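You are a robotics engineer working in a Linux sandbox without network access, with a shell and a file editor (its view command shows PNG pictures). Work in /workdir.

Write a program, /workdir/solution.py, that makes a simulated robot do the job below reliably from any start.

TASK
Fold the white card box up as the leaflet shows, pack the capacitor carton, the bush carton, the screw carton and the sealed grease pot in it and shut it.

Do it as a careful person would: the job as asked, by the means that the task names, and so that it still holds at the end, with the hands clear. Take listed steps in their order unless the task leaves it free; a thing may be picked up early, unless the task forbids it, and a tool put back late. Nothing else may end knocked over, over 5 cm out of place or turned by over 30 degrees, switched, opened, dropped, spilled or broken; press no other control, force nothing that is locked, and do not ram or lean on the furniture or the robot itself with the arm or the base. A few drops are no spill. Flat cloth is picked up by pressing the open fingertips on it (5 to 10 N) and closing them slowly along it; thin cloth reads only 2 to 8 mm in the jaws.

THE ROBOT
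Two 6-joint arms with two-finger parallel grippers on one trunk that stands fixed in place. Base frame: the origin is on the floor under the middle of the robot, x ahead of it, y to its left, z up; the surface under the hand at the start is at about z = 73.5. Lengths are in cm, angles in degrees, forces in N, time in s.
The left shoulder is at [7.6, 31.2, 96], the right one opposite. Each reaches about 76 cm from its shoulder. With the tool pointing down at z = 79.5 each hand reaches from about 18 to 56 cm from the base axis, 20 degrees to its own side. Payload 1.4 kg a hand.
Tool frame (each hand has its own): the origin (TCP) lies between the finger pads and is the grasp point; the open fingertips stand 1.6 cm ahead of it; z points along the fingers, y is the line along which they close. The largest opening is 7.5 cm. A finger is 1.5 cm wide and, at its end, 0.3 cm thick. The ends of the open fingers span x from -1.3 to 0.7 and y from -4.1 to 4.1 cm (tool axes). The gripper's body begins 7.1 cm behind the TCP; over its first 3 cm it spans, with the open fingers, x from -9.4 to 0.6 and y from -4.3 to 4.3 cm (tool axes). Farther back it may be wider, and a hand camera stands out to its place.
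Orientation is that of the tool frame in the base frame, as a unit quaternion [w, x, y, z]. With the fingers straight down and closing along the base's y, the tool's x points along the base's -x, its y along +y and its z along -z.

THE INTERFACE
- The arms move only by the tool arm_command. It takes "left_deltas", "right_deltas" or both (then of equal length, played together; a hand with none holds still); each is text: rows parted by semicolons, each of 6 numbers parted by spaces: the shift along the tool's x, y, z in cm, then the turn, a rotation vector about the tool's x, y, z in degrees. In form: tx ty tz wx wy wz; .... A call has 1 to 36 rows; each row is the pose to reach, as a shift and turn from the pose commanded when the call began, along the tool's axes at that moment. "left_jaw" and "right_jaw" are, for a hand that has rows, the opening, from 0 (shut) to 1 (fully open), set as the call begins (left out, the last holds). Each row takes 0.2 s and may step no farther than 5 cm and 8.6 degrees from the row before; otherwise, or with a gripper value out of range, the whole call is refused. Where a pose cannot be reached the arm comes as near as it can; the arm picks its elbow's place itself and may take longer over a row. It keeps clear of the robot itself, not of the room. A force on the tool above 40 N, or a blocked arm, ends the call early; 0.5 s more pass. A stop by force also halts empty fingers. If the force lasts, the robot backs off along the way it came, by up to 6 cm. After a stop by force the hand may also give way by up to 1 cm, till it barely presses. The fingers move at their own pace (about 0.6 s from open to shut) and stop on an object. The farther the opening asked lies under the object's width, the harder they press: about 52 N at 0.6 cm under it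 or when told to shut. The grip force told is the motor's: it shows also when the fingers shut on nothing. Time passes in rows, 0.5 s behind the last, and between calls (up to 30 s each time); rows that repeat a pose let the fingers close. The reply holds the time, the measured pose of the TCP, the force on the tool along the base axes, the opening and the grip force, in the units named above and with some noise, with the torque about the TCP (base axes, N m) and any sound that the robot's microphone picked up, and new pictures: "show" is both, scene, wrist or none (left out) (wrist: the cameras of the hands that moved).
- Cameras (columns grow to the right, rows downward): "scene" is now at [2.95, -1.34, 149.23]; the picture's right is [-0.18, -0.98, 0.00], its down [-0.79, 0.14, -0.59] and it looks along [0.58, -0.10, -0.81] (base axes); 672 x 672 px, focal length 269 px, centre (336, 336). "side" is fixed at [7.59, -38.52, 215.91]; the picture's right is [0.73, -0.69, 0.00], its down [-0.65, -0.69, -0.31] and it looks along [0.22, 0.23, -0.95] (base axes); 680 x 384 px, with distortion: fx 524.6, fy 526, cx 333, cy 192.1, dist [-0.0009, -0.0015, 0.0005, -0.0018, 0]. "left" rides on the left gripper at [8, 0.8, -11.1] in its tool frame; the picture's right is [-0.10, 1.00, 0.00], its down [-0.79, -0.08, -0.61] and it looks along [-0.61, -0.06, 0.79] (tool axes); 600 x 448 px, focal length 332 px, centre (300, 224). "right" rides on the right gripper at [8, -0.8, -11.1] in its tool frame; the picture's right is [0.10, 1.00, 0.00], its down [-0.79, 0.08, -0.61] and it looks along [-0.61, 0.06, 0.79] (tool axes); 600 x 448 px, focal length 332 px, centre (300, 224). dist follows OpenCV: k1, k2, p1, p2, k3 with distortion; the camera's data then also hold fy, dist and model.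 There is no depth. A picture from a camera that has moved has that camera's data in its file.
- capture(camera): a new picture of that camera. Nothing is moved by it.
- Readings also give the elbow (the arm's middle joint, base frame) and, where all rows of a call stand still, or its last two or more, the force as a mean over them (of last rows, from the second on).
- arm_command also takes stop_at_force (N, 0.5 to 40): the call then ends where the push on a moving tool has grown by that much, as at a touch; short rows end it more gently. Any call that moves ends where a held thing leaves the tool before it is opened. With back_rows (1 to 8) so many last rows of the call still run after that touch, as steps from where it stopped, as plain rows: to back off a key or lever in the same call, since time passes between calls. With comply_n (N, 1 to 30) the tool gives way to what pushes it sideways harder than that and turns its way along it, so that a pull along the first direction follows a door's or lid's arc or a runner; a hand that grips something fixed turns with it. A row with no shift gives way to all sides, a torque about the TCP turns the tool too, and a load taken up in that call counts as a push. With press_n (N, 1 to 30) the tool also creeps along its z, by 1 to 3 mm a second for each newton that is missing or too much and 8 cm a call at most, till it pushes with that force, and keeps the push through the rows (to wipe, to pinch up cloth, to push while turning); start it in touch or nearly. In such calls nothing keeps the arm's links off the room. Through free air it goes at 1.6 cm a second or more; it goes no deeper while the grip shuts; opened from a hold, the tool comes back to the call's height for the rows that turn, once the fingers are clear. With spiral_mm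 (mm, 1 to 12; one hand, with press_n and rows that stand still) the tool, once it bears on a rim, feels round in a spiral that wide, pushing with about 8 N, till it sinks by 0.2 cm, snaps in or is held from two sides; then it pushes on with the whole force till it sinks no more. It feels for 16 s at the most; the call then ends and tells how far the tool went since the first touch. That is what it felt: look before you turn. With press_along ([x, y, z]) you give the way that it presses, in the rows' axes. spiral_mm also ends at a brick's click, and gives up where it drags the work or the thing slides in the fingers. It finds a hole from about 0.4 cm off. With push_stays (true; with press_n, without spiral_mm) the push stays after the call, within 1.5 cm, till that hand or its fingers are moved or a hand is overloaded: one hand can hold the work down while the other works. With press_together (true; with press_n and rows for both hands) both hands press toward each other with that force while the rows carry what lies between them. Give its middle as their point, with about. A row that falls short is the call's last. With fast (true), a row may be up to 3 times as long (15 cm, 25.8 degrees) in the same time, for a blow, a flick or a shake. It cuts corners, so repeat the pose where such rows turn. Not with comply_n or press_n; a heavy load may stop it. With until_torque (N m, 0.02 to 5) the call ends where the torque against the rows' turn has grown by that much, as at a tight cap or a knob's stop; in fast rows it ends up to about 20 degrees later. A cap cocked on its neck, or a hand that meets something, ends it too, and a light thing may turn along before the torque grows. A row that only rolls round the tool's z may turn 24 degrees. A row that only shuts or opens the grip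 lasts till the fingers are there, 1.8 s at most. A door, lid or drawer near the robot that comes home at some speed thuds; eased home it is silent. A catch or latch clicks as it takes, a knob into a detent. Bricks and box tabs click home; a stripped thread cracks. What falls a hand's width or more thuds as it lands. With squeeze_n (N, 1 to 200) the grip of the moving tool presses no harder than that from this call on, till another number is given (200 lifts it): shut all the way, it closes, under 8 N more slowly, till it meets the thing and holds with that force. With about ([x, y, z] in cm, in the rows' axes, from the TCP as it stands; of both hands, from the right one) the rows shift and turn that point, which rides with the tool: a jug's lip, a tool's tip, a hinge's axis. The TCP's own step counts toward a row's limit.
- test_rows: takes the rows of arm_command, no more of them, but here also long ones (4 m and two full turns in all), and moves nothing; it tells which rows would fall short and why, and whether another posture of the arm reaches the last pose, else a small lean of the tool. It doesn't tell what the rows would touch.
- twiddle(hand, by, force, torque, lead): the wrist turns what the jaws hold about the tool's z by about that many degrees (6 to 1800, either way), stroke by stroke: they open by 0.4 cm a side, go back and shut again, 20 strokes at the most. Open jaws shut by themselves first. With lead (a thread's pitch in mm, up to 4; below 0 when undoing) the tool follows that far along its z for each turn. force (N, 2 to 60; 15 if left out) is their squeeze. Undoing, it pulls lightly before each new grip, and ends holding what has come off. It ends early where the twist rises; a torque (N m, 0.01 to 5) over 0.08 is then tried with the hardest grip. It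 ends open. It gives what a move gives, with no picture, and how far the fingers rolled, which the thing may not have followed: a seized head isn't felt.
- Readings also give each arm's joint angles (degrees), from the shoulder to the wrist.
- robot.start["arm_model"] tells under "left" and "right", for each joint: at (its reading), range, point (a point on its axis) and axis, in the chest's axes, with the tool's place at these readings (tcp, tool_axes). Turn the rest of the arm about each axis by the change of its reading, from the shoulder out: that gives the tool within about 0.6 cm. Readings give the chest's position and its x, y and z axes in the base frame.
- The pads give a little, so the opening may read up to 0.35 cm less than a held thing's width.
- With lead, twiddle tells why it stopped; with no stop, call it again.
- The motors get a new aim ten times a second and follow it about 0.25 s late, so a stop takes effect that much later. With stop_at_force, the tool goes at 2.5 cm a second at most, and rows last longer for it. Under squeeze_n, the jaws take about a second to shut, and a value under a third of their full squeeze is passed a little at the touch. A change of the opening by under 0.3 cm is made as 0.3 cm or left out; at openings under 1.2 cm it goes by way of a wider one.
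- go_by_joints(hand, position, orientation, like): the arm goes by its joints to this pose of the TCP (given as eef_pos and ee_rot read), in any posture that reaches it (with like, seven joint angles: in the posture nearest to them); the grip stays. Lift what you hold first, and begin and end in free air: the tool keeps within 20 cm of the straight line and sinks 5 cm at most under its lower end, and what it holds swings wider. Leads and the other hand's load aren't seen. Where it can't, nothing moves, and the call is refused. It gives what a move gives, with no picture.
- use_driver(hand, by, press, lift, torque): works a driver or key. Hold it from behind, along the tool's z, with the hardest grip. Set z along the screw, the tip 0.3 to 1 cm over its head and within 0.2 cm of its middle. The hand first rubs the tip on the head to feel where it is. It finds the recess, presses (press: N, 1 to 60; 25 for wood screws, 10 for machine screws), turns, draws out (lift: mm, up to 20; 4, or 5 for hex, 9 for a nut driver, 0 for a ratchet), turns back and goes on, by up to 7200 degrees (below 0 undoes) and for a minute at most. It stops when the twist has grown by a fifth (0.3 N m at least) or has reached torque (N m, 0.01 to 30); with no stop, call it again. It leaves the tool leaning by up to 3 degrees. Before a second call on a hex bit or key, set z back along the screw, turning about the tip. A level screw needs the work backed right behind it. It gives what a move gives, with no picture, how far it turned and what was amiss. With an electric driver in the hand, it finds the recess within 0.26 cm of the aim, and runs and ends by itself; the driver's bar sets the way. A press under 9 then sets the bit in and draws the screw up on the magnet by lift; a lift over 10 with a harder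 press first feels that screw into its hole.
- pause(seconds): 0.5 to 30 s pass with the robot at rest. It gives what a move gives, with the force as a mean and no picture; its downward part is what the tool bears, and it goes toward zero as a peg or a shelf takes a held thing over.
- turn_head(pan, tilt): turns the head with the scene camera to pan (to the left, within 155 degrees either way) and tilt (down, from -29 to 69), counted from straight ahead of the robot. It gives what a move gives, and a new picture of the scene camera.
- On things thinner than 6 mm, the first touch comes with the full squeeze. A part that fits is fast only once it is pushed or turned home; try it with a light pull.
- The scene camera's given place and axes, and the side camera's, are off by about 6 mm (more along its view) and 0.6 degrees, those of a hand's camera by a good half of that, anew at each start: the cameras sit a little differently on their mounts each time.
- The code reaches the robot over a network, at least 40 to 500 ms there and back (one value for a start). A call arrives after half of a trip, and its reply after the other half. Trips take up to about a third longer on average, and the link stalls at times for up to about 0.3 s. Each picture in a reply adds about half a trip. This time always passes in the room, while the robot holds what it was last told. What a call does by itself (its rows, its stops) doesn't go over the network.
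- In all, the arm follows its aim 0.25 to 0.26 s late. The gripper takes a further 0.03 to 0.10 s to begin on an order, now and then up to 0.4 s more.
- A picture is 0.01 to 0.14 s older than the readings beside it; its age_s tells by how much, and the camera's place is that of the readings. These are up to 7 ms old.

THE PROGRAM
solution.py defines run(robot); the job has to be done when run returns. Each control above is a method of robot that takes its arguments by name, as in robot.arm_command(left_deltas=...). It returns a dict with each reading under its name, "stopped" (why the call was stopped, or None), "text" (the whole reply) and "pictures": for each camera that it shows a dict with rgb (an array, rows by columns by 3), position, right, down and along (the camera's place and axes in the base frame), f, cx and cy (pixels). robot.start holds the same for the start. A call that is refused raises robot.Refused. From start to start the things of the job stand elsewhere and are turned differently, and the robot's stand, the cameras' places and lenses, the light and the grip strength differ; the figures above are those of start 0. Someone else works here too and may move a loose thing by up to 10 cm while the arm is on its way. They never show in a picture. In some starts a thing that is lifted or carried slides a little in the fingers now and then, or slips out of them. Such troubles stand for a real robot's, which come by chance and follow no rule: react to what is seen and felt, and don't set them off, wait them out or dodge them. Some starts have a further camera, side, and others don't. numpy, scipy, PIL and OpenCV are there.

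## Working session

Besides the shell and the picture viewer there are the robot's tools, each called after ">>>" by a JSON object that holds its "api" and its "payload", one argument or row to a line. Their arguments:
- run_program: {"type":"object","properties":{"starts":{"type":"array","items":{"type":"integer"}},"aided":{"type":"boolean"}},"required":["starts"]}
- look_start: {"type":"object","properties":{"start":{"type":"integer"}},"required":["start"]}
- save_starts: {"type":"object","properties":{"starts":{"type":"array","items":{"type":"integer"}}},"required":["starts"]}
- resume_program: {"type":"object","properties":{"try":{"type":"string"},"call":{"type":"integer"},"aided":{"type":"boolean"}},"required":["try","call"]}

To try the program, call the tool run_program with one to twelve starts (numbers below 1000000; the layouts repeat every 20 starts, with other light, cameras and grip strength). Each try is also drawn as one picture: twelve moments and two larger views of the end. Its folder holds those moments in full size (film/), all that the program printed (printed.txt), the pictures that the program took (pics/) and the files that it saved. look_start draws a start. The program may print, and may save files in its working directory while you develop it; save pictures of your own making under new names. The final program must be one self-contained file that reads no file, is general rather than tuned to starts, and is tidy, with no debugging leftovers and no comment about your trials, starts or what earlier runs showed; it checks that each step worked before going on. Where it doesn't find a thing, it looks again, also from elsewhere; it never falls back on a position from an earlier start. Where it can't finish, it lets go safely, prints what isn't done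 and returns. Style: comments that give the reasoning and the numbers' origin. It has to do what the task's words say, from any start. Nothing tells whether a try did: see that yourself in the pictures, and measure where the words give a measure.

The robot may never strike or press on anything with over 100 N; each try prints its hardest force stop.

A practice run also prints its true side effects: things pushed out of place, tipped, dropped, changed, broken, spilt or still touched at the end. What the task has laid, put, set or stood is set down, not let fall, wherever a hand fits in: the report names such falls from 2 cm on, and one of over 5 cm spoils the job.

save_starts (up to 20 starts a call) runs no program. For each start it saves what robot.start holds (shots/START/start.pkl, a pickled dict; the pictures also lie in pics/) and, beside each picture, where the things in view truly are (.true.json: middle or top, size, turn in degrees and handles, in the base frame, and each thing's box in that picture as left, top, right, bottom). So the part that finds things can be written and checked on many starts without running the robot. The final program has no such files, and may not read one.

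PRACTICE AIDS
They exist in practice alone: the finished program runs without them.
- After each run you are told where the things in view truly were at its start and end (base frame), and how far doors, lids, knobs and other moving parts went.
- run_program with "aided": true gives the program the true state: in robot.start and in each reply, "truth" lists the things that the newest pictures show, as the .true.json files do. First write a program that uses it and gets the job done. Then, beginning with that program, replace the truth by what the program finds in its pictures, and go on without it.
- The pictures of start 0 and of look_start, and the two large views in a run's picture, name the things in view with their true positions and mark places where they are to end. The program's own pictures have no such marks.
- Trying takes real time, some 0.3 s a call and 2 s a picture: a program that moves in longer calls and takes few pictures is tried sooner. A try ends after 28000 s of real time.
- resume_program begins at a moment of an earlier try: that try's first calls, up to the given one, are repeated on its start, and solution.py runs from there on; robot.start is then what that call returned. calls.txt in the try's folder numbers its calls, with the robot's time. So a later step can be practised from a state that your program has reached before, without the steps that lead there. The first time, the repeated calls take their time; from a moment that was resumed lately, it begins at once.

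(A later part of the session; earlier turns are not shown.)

```bash
cd /workdir && cut -c1-150 runs/093_start100/log.txt | head -60
```

```text
===== 0 finding the card [] boxerr -50.9 21.1 -151.0 m0
2 survey [ 50. -20. 150.] 0.9279515 edge 33.0
===== 2 the side walls [] boxerr -0.9 1.1 -1.0 m0
4 cal right True [ 0.01  0.23 -0.35] [ 0.04  0.01 -0.13 -1.29 -1.55  0.18] [] boxerr 0.0 0.2 -0.8 m199
4 place [ 42.   -20.   150.25] off [-8.9   0.88  0.  ]
14 place [ 42.   -20.   153.57] off [-1.97  0.5   0.  ]
17 cal left True [-0.    0.13  0.25] [ 0.03  0.1   0.36  3.81  0.73 -1.1 ] [] boxerr -0.0 -0.1 -0.8 m168
18 place [ 42.   -20.   153.16] off [-1.97  0.57  0.  ]
27 place [ 42.   -20.   154.03] off [-0.96  0.06  0.  ]
27 pinch far room 20
33 level -1.8 share 0.83 short 1 sink 0.00
39 far ok +3 (47, 47) 2.0 [far 14/15] boxerr 0.1 0.2 -0.3 m137
47 far ok +1 (41, 41) 1.3 [far 30/30] boxerr -0.0 0.3 -0.2 m140
56 far ok +1 (41, 41) 1.2 [far 44/45] boxerr 0.0 0.3 -0.2 m143
66 far ok +1 (36, 36) 2.5 [far 65/65] boxerr -0.1 0.3 -0.1 m94
76 far ok +1 (35, 35) 2.1 [far -7/72] boxerr -0.1 0.4 -0.7 m96
81 level -1.8 share 1.02 short 2 sink 0.00
85 far ok +1 (35, 35) 2.1 [far -5/74] boxerr -0.1 0.4 0.1 m98
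90 level -1.8 share 0.94 short 3 sink 0.00
94 far ok +1 (33, 34) 2.1 [far -7/74] boxerr -0.1 0.4 -0.3 m97
99 level -1.8 share 0.87 short 2 sink 0.00
103 far ok +1 (35, 35) 2.1 [far -4/74] boxerr -0.1 0.4 -0.3 m104
108 level -1.8 share 1.00 short -1 sink 0.00
112 far ok +1 (34, 34) 2.1 [far -4/74] boxerr -0.1 0.4 -0.6 m106
117 level -1.8 share 1.03 short 0 sink 0.00
121 far ok +1 (34, 34) 2.1 [far -3/74] boxerr -0.1 0.5 0.0 m103
126 level -1.8 share 0.82 short 1 sink 0.00
130 far ok +1 (34, 34) 2.1 [far -4/74] boxerr -0.1 0.4 -0.4 m108
134 level -0.9 share 0.49 short 0 sink 0.00
138 far ok +1 (34, 34) 2.1 [far -5/74] boxerr -0.1 0.4 -0.6 m112
Trouble with the side walls: the far panel does not stay up
===== 139 the side walls [far -5/74] boxerr -0.1 0.4 -0.6 m112
141 place [ 42.   -20.   153.58] off [-2.86  1.3   0.  ]
150 place [ 42.  -20.  154.8] off [-1.04  0.51  0.  ]
150 pinch far room 20
152 approach: look failed [far 16/73] boxerr -0.1 0.2 -0.2 m75
164 far ok +1 (34, 35) 2.0 [far -8/74] boxerr -0.0 0.4 -0.5 m102
169 level -0.9 share 0.79 short 1 sink 0.11
173 far ok +1 (35, 35) 2.1 [far -3/74] boxerr -0.1 0.4 -0.8 m102
178 level -0.9 share 0.43 short 2 sink 0.11
182 far ok +1 (35, 35) 2.1 [far -4/74] boxerr -0.2 0.5 -0.9 m108
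186 level -0.9 share 0.50 short 3 sink 0.00
190 far ok +1 (34, 34) 2.0 [far -4/74] boxerr -0.2 0.4 -0.3 m109
195 level -1.8 share 1.01 short 0 sink 0.00
199 far ok +1 (33, 34) 2.1 [far -1/74] boxerr -0.1 0.4 -0.5 m107
203 level -0.9 share 0.44 short 1 sink 0.00
207 far ok +1 (34, 35) 2.1 [far -1/74] boxerr -0.2 0.4 -0.8 m112
212 level -1.8 share 0.92 short 4 sink 0.00
216 far ok +1 (35, 36) 2.1 [far -3/74] boxerr -0.1 0.4 -1.0 m120
221 level -1.8 share 0.81 short 1 sink 0.00
225 far ok +1 (34, 35) 2.1 [far -1/74] boxerr -0.2 0.5 -0.2 m118
229 level -0.9 share 0.48 short -0 sink 0.00
233 far ok +1 (34, 34) 2.1 [far -3/74] boxerr -0.2 0.5 -0.5 m117
238 level -1.8 share 0.93 short -1 sink 0.00
242 far ok +1 (34, 35) 2.2 [far -1/74] boxerr -0.3 0.5 -0.8 m123
248 level -1.8 share 0.83 short 4 sink 0.16
252 far ok +1 (33, 33) 2.1 [far -4/74] boxerr -0.2 0.5 -1.1 m127
261 level -2.7 share 0.85 short 1 sink 0.41
   ! 263 stopped in row 4 (right hand): the force on the tool passed its limit at 42 N (the reading []
265 far ok +1 (32, 34) 2.2 [far -0/73] boxerr -0.1 0.5 -0.4 m121
```

```bash
cd /workdir && sed -n '/= .* packing/,/= .* shutting/p' runs/093_start103/log.txt | cut -c1-190 | tail -22; grep -h -E 'Trouble|!.*(reach|force)' runs/093_start1{0[1-9],1[01]}/log.txt | cut -c1-130; grep -h -A1 -E 'recognise' runs/093*/log.txt | grep -B1 contents | grep -v '^--' | sed 's/\[front.*lid/lid/; s/near.*//' | cut -c1-100 | paste - -
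```

```text
599 grasp sealed grease pot 4.0 6.4 0.1 [-2.26 -1.2   3.  ]
603 left bus m0.05 z0.3 e-0.0,-0.6,-1 | sea m0.02 z0.0 e0.2,-0.1,0
   plan 3.13 w4.0 slant 22 [-3.2  3.2]
605 left sea m0.05 z0.0 e0.7,-0.7,0
   ! 607 stopped in row 3 (left hand): the force on the tool passed its limit at 43 N (the readings []
607 grasp sealed grease pot 4.0 6.37 0.0 [1.   0.06 6.1 ]
611 left cap m0.07 z0.3 e0.0,-0.4,2 | bus m0.20 z0.3 e-0.4,1.0,-15 | sea m0.02 z0.0 e0.2,0.0,0
   plan 3.17 w4.0 slant 22 [-3.2  3.2]
613 left bus m0.20 z0.3 e-0.4,1.0,-15 | sea m0.06 z0.0 e1.1,-0.2,0
   ! 614  ["left hand out of reach, approached as far as the arm can: row 2 (row 2: the arm would meet the robot's body; short by 1.1 cm and 0.0 degrees)"]
614 grasp sealed grease pot 4.0 6.4 0.1 [ 3.86 -0.97  0.8 ]
618 left cap m0.07 z0.3 e0.0,-0.4,2 | bus m0.20 z0.3 e-0.4,1.0,-15 | sea m0.02 z0.0 e0.2,-0.0,0
   plan 3.19 w4.0 slant 29 [-3.2  3.2]
620 left sea m0.08 z0.0 e0.7,2.1,0
   plan 3.19 w4.0 slant 29 [-3.2  3.2]
622 left sea m0.07 z0.0 e0.7,1.9,0
625 grasp sealed grease pot 4.0 3.59 8.7 [ 3.31  4.66 27.1 ]
   ! 629 stopped in row 3 (left hand): the held thing left the tool; the commanded pose is now the  []
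629 drop sealed grease pot True 1.92 [-7.38  7.24 -2.4 ] [-0.05  0.15  0.09]
633 left bus m0.39 z0.3 e0.0,-1.2,45 | scr m0.04 z0.3 e-0.0,-1.7,3 | sea m0.48 z0.3 e0.3,-1.2,0
635 left cap m0.07 z0.3 e0.0,-0.4,2 | bus m0.06 z0.3 e-0.1,-0.6,-1 | scr m0.06 z0.3 e-0.1,-0.5,-1 | sea m0.44 z0.3 e0.3,-1.2,0
===== 635 shutting the lid [front 86/90 top 80/79 inner 180/179 back 29/30 flap 56/57 near 89/89 nf 90/90 nb 91/91 nw 92/90 far 88/89 ff 90/90 fb 92/92 fw 96/96] boxerr -0.4 -0.3 0.6 m87
   ! 376 stopped in row 4 (right hand): the force on the tool passed its limit at 47 N (the reading []
   ! 386 stopped in row 4 (right hand): the force on the tool passed its limit at 45 N (the reading []
   ! 591 stopped in row 3 (left hand): the force on the tool passed its limit at 42 N (the readings []
   ! 599 stopped in row 3 (left hand): the force on the tool passed its limit at 40 N (the readings []
   ! 607 stopped in row 3 (left hand): the force on the tool passed its limit at 43 N (the readings []
   ! 614  ["left hand out of reach, approached as far as the arm can: row 2 (row 2: the arm would meet the robot's body; short by 
   ! 24 stopped in row 6 (right hand): the force on the tool passed its limit at 49 N (the reading []
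   ! 54 stopped in row 3 (right hand): the force on the tool passed its limit at 48 N (the reading []
   ! 83 stopped in row 3 (right hand): the force on the tool passed its limit at 47 N (the reading []
   ! 103 stopped in row 3 (right hand): the force on the tool passed its limit at 40 N (the reading []
633 recognise ['67 0.76', '64 0.62', '65 0.58'] lid 92/92 flap 88/88 	633 contents [None, None, None, None]
648 recognise ['70 0.70', '64 0.55', '64 0.51'] lid 91/91 flap 88/88 	648 contents [None, None, None, None]
686 recognise ['77 0.82', '72 0.65', '72 0.61'] lid 91/91 flap 88/89 	686 contents [None, None, None, None]
650 recognise ['81 0.72', '81 0.62', '79 0.59'] lid 92/91 flap 88/88 	650 contents [None, None, None, None]
632 recognise ['87 0.75', '79 0.58', '79 0.56'] lid 91/90 flap 88/89 	632 contents [None, None, None, None]
650 recognise ['82 0.80', '78 0.67', '76 0.60'] lid 92/91 flap 88/88 	650 contents [None, None, None, None]
633 recognise ['84 0.74', '78 0.60', '77 0.55'] lid 91/90 flap 88/89 	633 contents [None, None, None, None]
638 recognise ['74 0.76', '70 0.62', '69 0.57'] lid 92/91 flap 88/88 	638 contents [None, None, None, None]
627 recognise ['85 0.73', '81 0.62', '80 0.58'] lid 91/91 flap 88/89 	627 contents [None, None, None, None]
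624 recognise ['65 0.77', '63 0.62', '60 0.56'] lid 92/92 flap 88/88 	624 contents [None, None, None, None]
668 recognise ['77 0.70', '74 0.60', '74 0.56'] lid 92/92 flap 88/88 	668 contents [None, None, None, None]
```

```bash
cd /workdir; wc -l src/*; cat b.sh
```

```text
    60 src/a_head.py
    67 src/b_kin.py
   106 src/c_model.py
   147 src/d_vis.py
    77 src/d_wroom.py
   330 src/e_cell.py
   213 src/f_place.py
   165 src/g_pinch.py
    92 src/h_ears.py
   166 src/i_front.py
   256 src/j_pack.py
   270 src/k_lid.py
    53 src/m_run.py
    72 src/z_dev.py
  2074 total
#!/bin/bash
cd /workdir; cat src/[a-y]_*.py src/z_dev.py "$@" > solution.py; python3 -m py_compile solution.py; cat src/[a-y]_*.py > lib2.py
```

```bash
cd /workdir; cat src/a_head.py src/b_kin.py src/c_model.py
```

```text
"""Folds a flat card mailer box, packs four things in it and shuts it, with two light arms.

The card is modelled as rigid panels on creases. Its pose, the angle of each crease and the errors of the two arms are
one estimate, which every picture of a hand's camera updates by the card's cut edges. All work is laid out in the box
frame: the origin is the middle of the box's floor on the table, Y points to the lid, and X to the side wall that is
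nearer to the robot once the card has been brought into place. Lengths are in cm, angles in degrees, forces in N.
"""
import re

import cv2
import numpy as np
from scipy.spatial.transform import Rotation

TABLE = 73.5                                                # height of the table's top
X, Y, Z = np.eye(3)


class Trouble(Exception):
    """A step did not have the effect that it should have."""


def V(*components):
    return np.array(components, float)


def unit(vector):
    return vector / np.linalg.norm(vector)


def cos(degrees):
    return np.cos(np.radians(degrees))


def sin(degrees):
    return np.sin(np.radians(degrees))


def wrap(degrees):
    return (degrees + 180) % 360 - 180


def turn(vector):
    """The matrix of a rotation vector in degrees."""
    return cv2.Rodrigues(np.radians(V(*vector)))[0]


def rot(axis, degrees):
    return turn(unit(axis) * degrees)


def turn_between(A, B):
    """The rotation vector in degrees, in A's axes, that takes A to B."""
    return np.degrees(Rotation.from_matrix(A.T @ B).as_rotvec())


def frame(z, x):
    """Axes with z as given and x as near to the given one as that allows."""
    z = unit(z)
    x = unit(x - z * (x @ z))
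    return np.column_stack([x, np.cross(z, x), z])


# ---------------------------------------------------------------------------------------------------------------------
# The arms. Lengths and ranges are those of robot.start['arm_model'], the ranges cut by 2 degrees.
# ---------------------------------------------------------------------------------------------------------------------

HANDS = ('left', 'right')
SIDE = {'left': -1, 'right': 1}
ARM_BASE = {hand: V(6, -30 * SIDE[hand], 96) for hand in HANDS}
UPPER_ARM, FOREARM, WRIST_LINK = 26.4, 25.23, 7.4
LIMITS = np.array([[-148, 173], [-88, 118], [20, 175], [-88, 88], [2, 178], [-118, 118]], float)
STIFFNESS = V(300, 280, 250, 17, 17, 13)                    # N m per radian, from how far each joint gives under a push
OPEN = 7.5
TIP = V(.2, 0, 1.6)                                         # from the TCP to the point between the fingertips, in tool axes
WRIST = V(4.4, 0, 16.65) + TIP                              # from the fifth joint to that point
# Sections through a finger, from the tip up: tool z, the flaring edge's x, thickness. The straight edge is at x = 0.7.
FINGER = [(1.6, -.4, .3), (-1.0, -3.4, .7), (-4.8, -9.4, 2.0), (-7.5, -9.4, 2.2)]


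def arm(hand, tip, R):
    """Joint angles, joint axes and a point on each axis for a pose of the fingertips. Joints 2 to 4 are parallel, so the
    arm lies in one upright plane. Beyond the reach, the elbow's angle runs out of its range in step with what is missing."""
    side, base = SIDE[hand], ARM_BASE[hand]
    wrist, z = tip - R @ WRIST, R[:, 2]
    ahead = unit((wrist - base) * (1, 1, 0))
    across = np.cross(Z, ahead)
    link = unit(z - across * (z @ across))
    shoulder, fourth, fifth = base + 2 * ahead, wrist - WRIST_LINK * link, np.cross(across, link)
    out, up = (fourth - shoulder) @ ahead, (fourth - shoulder)[2]
    c = (out ** 2 + up ** 2 - UPPER_ARM ** 2 - FOREARM ** 2) / (2 * UPPER_ARM * FOREARM)
    bend = np.degrees(np.arccos(np.clip(c, -1, 1)))
    q1 = side * np.degrees(np.arctan2(ahead[1], ahead[0]))
    q2 = np.degrees(np.arctan2(out, up) - np.arctan2(FOREARM * sin(bend), UPPER_ARM + FOREARM * c))
    q3 = bend + 13.77 - 100 * max(c - 1, 0)                 # the forearm is cranked by 13.77 degrees
    q4 = wrap(np.degrees(np.arctan2(link @ ahead, link[2])) - q2 - q3)
    q5 = 90 - side * np.degrees(np.arcsin(np.clip(z @ across, -1, 1)))
    q6 = side * np.degrees(np.arctan2(np.cross(fifth, R[:, 0]) @ z, fifth @ R[:, 0]))
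    elbow = shoulder + UPPER_ARM * (ahead * sin(q2) + Z * cos(q2))
    return (V(q1, q2, q3, q4, q5, q6), np.array([Z, across, across, across, fifth, z]),
            np.array([base, shoulder, elbow, fourth, wrist, wrist]))


def bent(chain, tip, R, degrees):
    """The pose after each joint of the chain has turned by so many degrees."""
    for axis, point, angle in list(zip(chain[1], chain[2], degrees))[::-1]:
        Q = turn(axis * angle)
        tip, R = point + Q @ (tip - point), Q @ R
    return tip, R


def levers(chain, point):
    """How far a point on the hand moves per radian of each joint; also each joint's torque per newton at that point."""
    return np.cross(chain[1], point - chain[2])


def margin(hand, tip, R):
    """Degrees to the nearest joint limit. The wrist also has to stay 9 cm ahead of the robot's mount, which ends at x = 15."""
    angles, _, points = arm(hand, tip, R)
    return min((angles - LIMITS[:, 0]).min(), (LIMITS[:, 1] - angles).min(), (points[5, 0] - 24) * 4)


def rolled(hand, tip, z, roll):
    """Tool axes with z as given and the last joint at about roll."""
    R = frame(z, (ARM_BASE[hand] - tip) * (1, 1, 0))
    for _ in range(4):
        R = rot(z, (roll - arm(hand, tip, R)[0][5]) * SIDE[hand]) @ R
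    return R


# ---------------------------------------------------------------------------------------------------------------------
# The card. Its cutting pattern is that of the flat blank as the hand cameras measure it.
# ---------------------------------------------------------------------------------------------------------------------

T = .28                                                     # the card's thickness


def mirrored(half):
    return half + [(-x, y) for x, y in half[::-1]]


def build_panels():
    """Each panel's outline on the flat blank, the panel that it hangs on, and a point and the axis of its crease."""
    panels = {}

    def add(name, parent, pivot, axis, outline):
        points = np.array(outline, float)
        if cv2.contourArea(points.astype('f'), oriented=True) < 0:
            points = points[::-1]
        panels[name] = dict(parent=parent, pivot=V(*pivot, T / 2), axis=V(*axis, 0), outline=points)

    add('floor', None, (0, 0), (1, 0), mirrored([(9.15, -8.65), (9.15, 8.65)]))
    add('front', 'floor', (0, -8.65), (-1, 0), mirrored([(9.15, -13.97), (9.15, -8.65)]))
    add('top', 'front', (0, -13.97), (-1, 0), mirrored([(8.8, -14.64), (8.8, -13.97)]))
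    add('inner', 'top', (0, -14.64), (-1, 0),
        mirrored([(3.3, -19.83), (3.5, -20.13), (6.5, -20.13), (6.7, -19.83), (8.8, -19.83), (8.8, -14.64)]))
    add('back', 'floor', (0, 8.65), (1, 0), mirrored([(9.15, 8.65), (9.15, 13.9)]))
    add('lid', 'back', (0, 13.9), (1, 0), mirrored([(8.75, 13.9), (8.75, 30.35)]))
    add('flap', 'lid', (0, 30.35), (1, 0), mirrored([(8.25, 30.35), (7.1, 34.8)]))
    wall = np.array([(9.15, -8.33), (14.5, -8.33), (14.5, 8.33), (9.15, 8.33)])
    ear = np.array([(9.45, 8.33), (14.3, 8.33), (14.3, 12.35), (13.3, 14.35), (9.45, 14.35)])
    wing = np.array([(8.75, 14.6), (9.5, 14.6), (11.2, 16.0), (12.25, 17.6), (13.25, 19.4), (13.25, 27.9), (8.75, 29.7)])
    for x, side in ((1, 'near'), (-1, 'far')):
        add(side, 'floor', (9.15 * x, 0), (0, -x), wall * (x, 1))
        for y, end in ((-1, ' front'), (1, ' back')):
            add(side + end, side, (11.9 * x, 8.33 * y), (y, 0), ear * (x, y))
        add(side + ' wing', 'lid', (8.75 * x, 22), (0, -x), wing * (x, 1))
    return panels


PANELS = build_panels()
NAMES = list(PANELS)
HINGES = NAMES[1:]
SLOTS = [np.array([(a, -8.2), (a, -7.72), (b, -7.72), (b, -8.2)]) for a, b in ((-6.7, -3.3), (3.3, 6.7))]
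# The panels that are creased on the table: where the fingers work on the crease, the way the panel lies, and its length.
CREASES = {'far': (V(-9.15, 0, T), -X, 5.35), 'near': (V(9.15, 0, T), X, 5.35),
           'far wing': (V(-8.75, 23.5, T), -X, 4.5), 'near wing': (V(8.75, 23.5, T), X, 4.5),
           'flap': (V(0, 30.35, T), Y, 4.45), 'inner': (V(1.5, -14.4, T), -Y, 5.43)}


def panel_poses(angles):
    """Turn and shift from the flat blank to the box frame for each panel. The wall's top is too narrow to be seen by
    itself, so the angle given for the inner wall is that of both creases together."""
    angles = dict(angles, inner=angles['inner'] - angles['top'])
    poses = {'floor': (np.eye(3), np.zeros(3))}
    for name in HINGES:
        panel = PANELS[name]
        (R0, t0), R = poses[panel['parent']], rot(panel['axis'], angles[name])
        poses[name] = R0 @ R, t0 + R0 @ (panel['pivot'] - R @ panel['pivot'])
    return poses


def panel_corners(angles):
    """Each panel's outline in the box frame."""
    return [PANELS[name]['outline'] @ R[:, :2].T + t for name, (R, t) in panel_poses(angles).items()]


def card_points(angles):
    """The corners of all panels and the middles of their sides, in the box frame."""
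    outlines = panel_corners(angles)
    return np.vstack(outlines + [(corners + np.roll(corners, 1, 0)) / 2 for corners in outlines])


def draw_blank():
    """The flat blank at 1 mm a pixel, each pixel holding its panel's number or -1."""
    image = np.full((600, 320), -1, np.int16)
    for number, name in enumerate(NAMES):
        cv2.fillPoly(image, [np.round((PANELS[name]['outline'] + (16, 22)) * 160).astype(np.int32)], number, shift=4)
    return image


BLANK = draw_blank()


def panel_at(xy):
    ij = np.round((np.clip(xy, -99, 99) + (16, 22)) * 10).astype(int)
    return BLANK[np.clip(ij[..., 1], 0, 599), np.clip(ij[..., 0], 0, 319)]


def cut_edges():
    """Points every 3.5 mm along the cut edges: their panels, places and directions. Creases are too faint to be of use."""
    rows = []
    outlines = [(number, PANELS[name]['outline'], False) for number, name in enumerate(NAMES)] + [(0, s, True) for s in SLOTS]
    for number, outline, is_slot in outlines:
        for a, b in zip(outline, np.roll(outline, -1, 0)):
            along = unit(b - a)
            for point in a + np.arange(.25, np.linalg.norm(b - a) - .2, .35)[:, None] * along:
                if is_slot or panel_at(point + .16 * V(along[1], -along[0])) < 0:
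                    rows.append((number, *point, *along))
    rows = np.array(rows)
    return rows[:, 0].astype(int), rows[:, 1:3], rows[:, 3:5]


EDGE_PANEL, EDGE_XY, EDGE_DIR = cut_edges()
```

```bash
cd /workdir; cat src/d_vis.py src/d_wroom.py
```

```text
# ---------------------------------------------------------------------------------------------------------------------
# Fitting the card to a picture
# ---------------------------------------------------------------------------------------------------------------------

RANDOM = np.random.default_rng(0)


class Picture:
    """White card and brown table differ most in the blue channel and in warmth, which is log(red / blue) counted from
    that of the brightest tenth of the picture. Warmth depends neither on shade nor on the camera's colour cast."""

    def __init__(self, pic):
        self.rgb, self.f, self.c = pic['rgb'], pic['f'], V(pic['cx'] - .5, pic['cy'] - .5)
        self.pos = V(*pic['position'])
        self.axes = Rotation.from_matrix(np.column_stack([pic['right'], pic['down'], pic['along']])).as_matrix()
        image = self.rgb.astype('f') + 4
        self.blue = cv2.GaussianBlur(image[..., 2], (0, 0), .7)
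        self.white = np.percentile(self.blue, 90)
        image = cv2.GaussianBlur(image, (0, 0), 1)
        self.warm = np.log(image[..., 0] / image[..., 2])
        self.warm -= np.median(self.warm[self.blue >= self.white])
        self.free = np.ones(self.blue.shape, np.uint8)

    def pixels(self, points):
        """Where points given in the camera's axes show."""
        return points[..., :2] / np.maximum(points[..., 2:], .5) * self.f + self.c

    def hide(self, corners):
        """Leaves out the part of the picture that a solid with these corners covers, with 9 pixels to spare."""
        hull = cv2.convexHull(np.round(self.pixels(corners)).astype(np.int32))
        cv2.fillPoly(self.free, [hull], 0)
        cv2.polylines(self.free, [hull], True, 0, 18)

    def is_free(self, pixels):
        columns, rows = np.moveaxis(pixels.reshape(len(pixels), -1, 2).astype('f'), -1, 0)
        return cv2.remap(self.free, columns, rows, cv2.INTER_NEAREST).reshape(pixels.shape[:-1]) > 0


def stacked(angles):
    return [np.array(part) for part in zip(*panel_poses(angles).values())]


def first_hit(eye, rays, Rs, ts):
    """The number of the first panel along each ray, or -1."""
    eyes, rays = np.einsum('pji,pj->pi', Rs, eye - ts), np.einsum('pji,nj->pni', Rs, rays)
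    face = np.where(eyes[:, 2] > T / 2, T, 0)
    depth = (face - eyes[:, 2])[:, None] / np.where(abs(rays[..., 2]) < 1e-6, 1e-6, rays[..., 2])
    hit = (depth > 0) & (panel_at(eyes[:, None, :2] + depth[..., None] * rays[..., :2]) == np.arange(len(Rs))[:, None])
    return np.where(hit.any(0), np.where(hit, depth, np.inf).argmin(0), -1)


def edge_points(eye, axes, angles, chosen, face):
    """The chosen edge points, at the given height in the card, in the axes of a camera that is given in the box frame."""
    Rs, ts = (part[EDGE_PANEL[chosen]] for part in stacked(angles))
    return (np.einsum('nij,nj->ni', Rs, np.c_[EDGE_XY[chosen], face]) + ts - eye) @ axes


def steps_along(pic, pixels, normals, reach):
    """For each pixel, the offsets along its normal of the three likeliest steps from card to ground, or 1e4 for none.
    A step is a drop by a tenth at least, from something white to something that is warmer or much darker."""
    offsets = np.arange(-reach - 4, reach + 8.1, .5)
    line = (pixels[:, None] + normals[:, None] * offsets[:, None]).astype('f')
    blue, warm = (cv2.remap(layer, line[..., 0], line[..., 1], cv2.INTER_LINEAR, borderValue=np.nan) for layer in (pic.blue, pic.warm))

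    def at(profile, shift):
        return profile[..., 8 + int(2 * shift):len(offsets) - 16 + int(2 * shift)]

    before, drop, after = (np.nan_to_num(at(blue, shift - 1) - at(blue, shift + 1)) for shift in (-.5, 0, .5))
    inside = at(blue, -3)
    is_step = ((drop >= before) & (drop > after) & (drop > .1 * inside) & (inside > .25 * pic.white) & (at(warm, -4) < .25)
               & ((at(warm, 2) - at(warm, -4) > .08) | (at(blue, 2) < .6 * inside)) & at(pic.is_free(line), 0))
    strength = drop / np.nan_to_num(inside, nan=1) / (1 + (at(offsets, 0) / reach) ** 2)
    peaks = at(offsets, 0) + .25 * (before - after) / np.minimum(before - 2 * drop + after, -1e-6)
    return np.take_along_axis(np.where(is_step, peaks, 1e4), np.argsort(np.where(is_step, -strength, 1), 1)[:, :3], 1)


def find_edges(pic, eye, axes, angles, reach):
    """The edge points that should show, with their faces, pixels, outward normals, steps found nearby, and weights.
    An edge shows against the table, or against other card where its own dark cut face is 2 pixels wide."""
    Rs, ts = stacked(angles)
    face = np.where(np.einsum('pj,pj->p', Rs[:, :, 2], eye - ts) > T / 2, T, 0)[EDGE_PANEL]
    points = edge_points(eye, axes, angles, slice(None), face)
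    pixels, zeros = pic.pixels(points), np.zeros(len(points))

    def image_of(shift):
        return pic.pixels(points + np.einsum('nij,nj->ni', Rs[EDGE_PANEL], shift) @ axes) - pixels

    def panel_beside(offset):
        return first_hit(eye, np.c_[(pixels + offset * normals - pic.c) / pic.f, zeros + 1] @ axes.T, Rs, ts)

    along = 7 * image_of(np.c_[.05 * EDGE_DIR, zeros])
    spacing = np.linalg.norm(along, axis=1) + 1e-9
    normals = along[:, ::-1] * (1, -1) / spacing[:, None]
    normals *= np.sign((image_of(np.c_[.05 * EDGE_DIR[:, ::-1] * (1, -1), zeros]) * normals).sum(1))[:, None]
    cut_face = (image_of(np.c_[zeros, zeros, T - 2 * face]) * normals).sum(1)
    shown = np.flatnonzero((points[:, 2] > 3) & pic.is_free(pixels + 3 * normals) & pic.is_free(pixels - 3 * normals)
                           & (panel_beside(-2.5) == EDGE_PANEL) & ((panel_beside(2) < 0) | (cut_face > 1.8)))
    if len(shown) == 0:
        return None
    pixels, normals = pixels[shown], normals[shown]
    return shown, face[shown], pixels, normals, steps_along(pic, pixels, normals, reach), np.minimum(spacing[shown] / 4, 1)


def fit_edges(pic, scene, count):
    """Robust least squares over count unknowns of unit spread, for which scene(z) gives camera and folds. The search
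    narrows from 40 pixels to 4, and the wide rounds set out from many places, since parallel edges are easily mixed up.
    Returns the unknowns, their covariance, and for each panel how many edge points were found and how many were due."""
    z = np.zeros(count)
    for reach, tries in ((40, 60), (12, 12), (4, 1)):
        found = find_edges(pic, *scene(z), reach)
        if found is None:
            return z, np.eye(count), dict.fromkeys(NAMES, (0, 0))
        shown, face, pixels, normals, steps, weights = found
        J = np.array([((pic.pixels(edge_points(*scene(z + dz), shown, face)) - pixels) * normals).sum(1) * 100
                      for dz in np.eye(count) * .01]).T
        moves = RANDOM.normal(size=(tries, count)) * reach / 40
        moves[0] = 0
        for scale in np.geomspace(reach / 4, max(reach / 20, .8), 10):
            errors = steps - (moves @ J.T)[..., None]
            errors = np.take_along_axis(errors, abs(errors).argmin(2)[..., None], 2)[..., 0]
            trust = 1 / (1 + (errors / scale) ** 2)
            w = weights / 4 * (trust / scale) ** 2          # neighbouring points err alike, so four count as one
            H = np.einsum('tn,ni,nj->tij', w, J, J, optimize=True) + np.eye(count)
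            score = (weights / 4 * trust).sum(1) - ((z + moves) ** 2).sum(1) / 2
            moves += np.linalg.solve(H, ((w * errors) @ J - z - moves)[..., None])[..., 0]
        best = score.argmax()
        z = z + moves[best]
    good, panels = abs(errors[best]) < 1.5, EDGE_PANEL[shown]
    return z, np.linalg.inv(H[best]), {name: (int(good[panels == k].sum()), int((panels == k).sum())) for k, name in enumerate(NAMES)}


def find_tip(pic, guess):
    """The topmost point of a dark finger that reaches from below into the white card round the guessed pixel, or None."""
    left, top = np.round(guess).astype(int) - 26
    patch = cv2.resize(pic.rgb[top:top + 52, left:left + 52, 0].astype('f'), None, fx=4, fy=4, interpolation=cv2.INTER_CUBIC)
    dark, light = np.percentile(patch[-24:], 8), np.percentile(patch, 80)
    mask = (patch < min(dark + .4 * (light - dark), 2 * dark + 10)).astype(np.uint8)
    _, labels, stats, _ = cv2.connectedComponentsWithStats(mask)
    fingers = [k for k, (_, y, _, height, area) in enumerate(stats) if k and y > 4 and y + height == len(patch) and area > 600]
    if light < dark + 30 or len(fingers) != 1:
        return None
    finger = labels == fingers[0]
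    row = np.argmax(finger.sum(1) >= 8)
    columns = np.flatnonzero(finger[row + 5])
    return V(left + (columns.mean() + .5) / 4 - .5, top + row / 4 - .5) if len(columns) <= 40 else None


# ---------------------------------------------------------------------------------------------------------------------
# The table from above
# ---------------------------------------------------------------------------------------------------------------------

ROUND = np.array([(cos(a), sin(a)) for a in np.arange(0, 360, 15)])
GRID = .5                                                   # cm per cell of the map
GRID_XY = np.stack(np.meshgrid(np.arange(10, 90, GRID), np.arange(-80, 55, GRID), indexing='ij'), -1)


def disc(cm):
    return cv2.getStructuringElement(cv2.MORPH_ELLIPSE, (2 * int(cm / GRID) + 1,) * 2)


class TableMap:
    """The head camera's picture laid on the table's plane: where the card lies, what stands round it, where the table ends."""

    def __init__(self, pic):
        self.eye = pic.pos
        u = pic.pixels((np.dstack([GRID_XY, np.full(GRID_XY.shape[:2], TABLE)]) - pic.pos) @ pic.axes).astype('f')
        self.green, blue, self.warm = (cv2.remap(layer, u[..., 0], u[..., 1], cv2.INTER_LINEAR)
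                                       for layer in (pic.rgb[..., 1].astype('f'), pic.blue, pic.warm))
        self.white = ((self.warm < .22) & (blue > .3 * pic.white)).astype('f')

    def shadow(self, corners, box):
        """The cells that the card hides from the camera, in a square of 80 cm round its middle."""
        mask = np.zeros((161, 161), np.uint8)
        origin = V(*box[:2], TABLE)
        for points in corners:
            rays = points @ rot(Z, box[2]).T + origin - self.eye
            flat = self.eye + rays * ((TABLE - self.eye[2]) / rays[:, 2:]) - origin
            cv2.fillPoly(mask, [np.round(16 * (flat[:, 1::-1] / GRID + 80)).astype(np.int32)], 1, shift=4)
        return mask

    def find_card(self, angles, yaws):
        """The pose (x, y, yaw) at which the card's shape is most white inside and least white just outside, and that contrast."""
        corners = panel_corners(angles)
        box = V(42, -15, 0)
        for _ in range(2):
            found = []
            for yaw in yaws:
                inside = self.shadow(corners, V(*box[:2], yaw))
                ring = cv2.dilate(inside, disc(2.5)) - inside
                score = cv2.filter2D(self.white, -1, inside / inside.sum() - ring / ring.sum(), borderType=cv2.BORDER_REPLICATE)
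                found.append((score.max(), *GRID_XY.reshape(-1, 2)[score.argmax()], yaw))
            contrast, *box = max(found)
            yaws = box[2] + np.arange(-5, 6)
        return V(*box), contrast

    def find_room(self, angles, box):
        """Maps what is in the way. The leaflet and the board are both much lighter than the table."""
        i, j = np.round((box[:2] - GRID_XY[0, 0]) / GRID).astype(int)
        card = np.pad(np.zeros(self.white.shape, np.uint8), 80)
        card[i:i + 161, j:j + 161] = self.shadow(panel_corners(angles), box)
        card = card[80:-80, 80:-80]
        covered = cv2.dilate(card, disc(1.5)) > 0
        wood = np.median(self.green[(cv2.dilate(card, disc(8)) > 0) & ~covered & (self.warm > .3)])
        light = ((self.green > wood + .42 * (np.median(self.green[card > 0]) - wood)) & ~covered).astype(np.uint8)
        self.edge = self.front_edge((self.green < .6 * wood) | (self.warm < .2), covered | (light > 0), box[0])
        light[GRID_XY[..., 0] < self.edge - 2] = 0
        light = cv2.morphologyEx(cv2.morphologyEx(light, cv2.MORPH_CLOSE, disc(1)), cv2.MORPH_OPEN, disc(1.5))
        self.clearance = GRID * cv2.distanceTransform(1 - light, cv2.DIST_L2, 5)

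    def front_edge(self, dark, hidden, limit):
        """The x at which the wood ends, at the dark gap under the top or at the robot's own mount. The robot stands square
        to the table. The camera also sees the top's front face, which looks like up to 3 cm more of it."""
        columns = abs(GRID_XY[0, :, 1] + 15) < 40
        for row in range(int((limit - GRID_XY[0, 0, 0]) / GRID), 0, -1):
            seen = columns & ~hidden[row]
            if dark[row, seen].sum() > .6 * max(seen.sum(), 20):
                return GRID_XY[row, 0, 0] + 3
        return GRID_XY[0, 0, 0]

    def room_at(self, xy):
        ij = np.clip(np.round((xy - GRID_XY[0, 0]) / GRID).astype(int), 0, V(*self.clearance.shape).astype(int) - 1)
        return self.clearance[ij[..., 0], ij[..., 1]]
```

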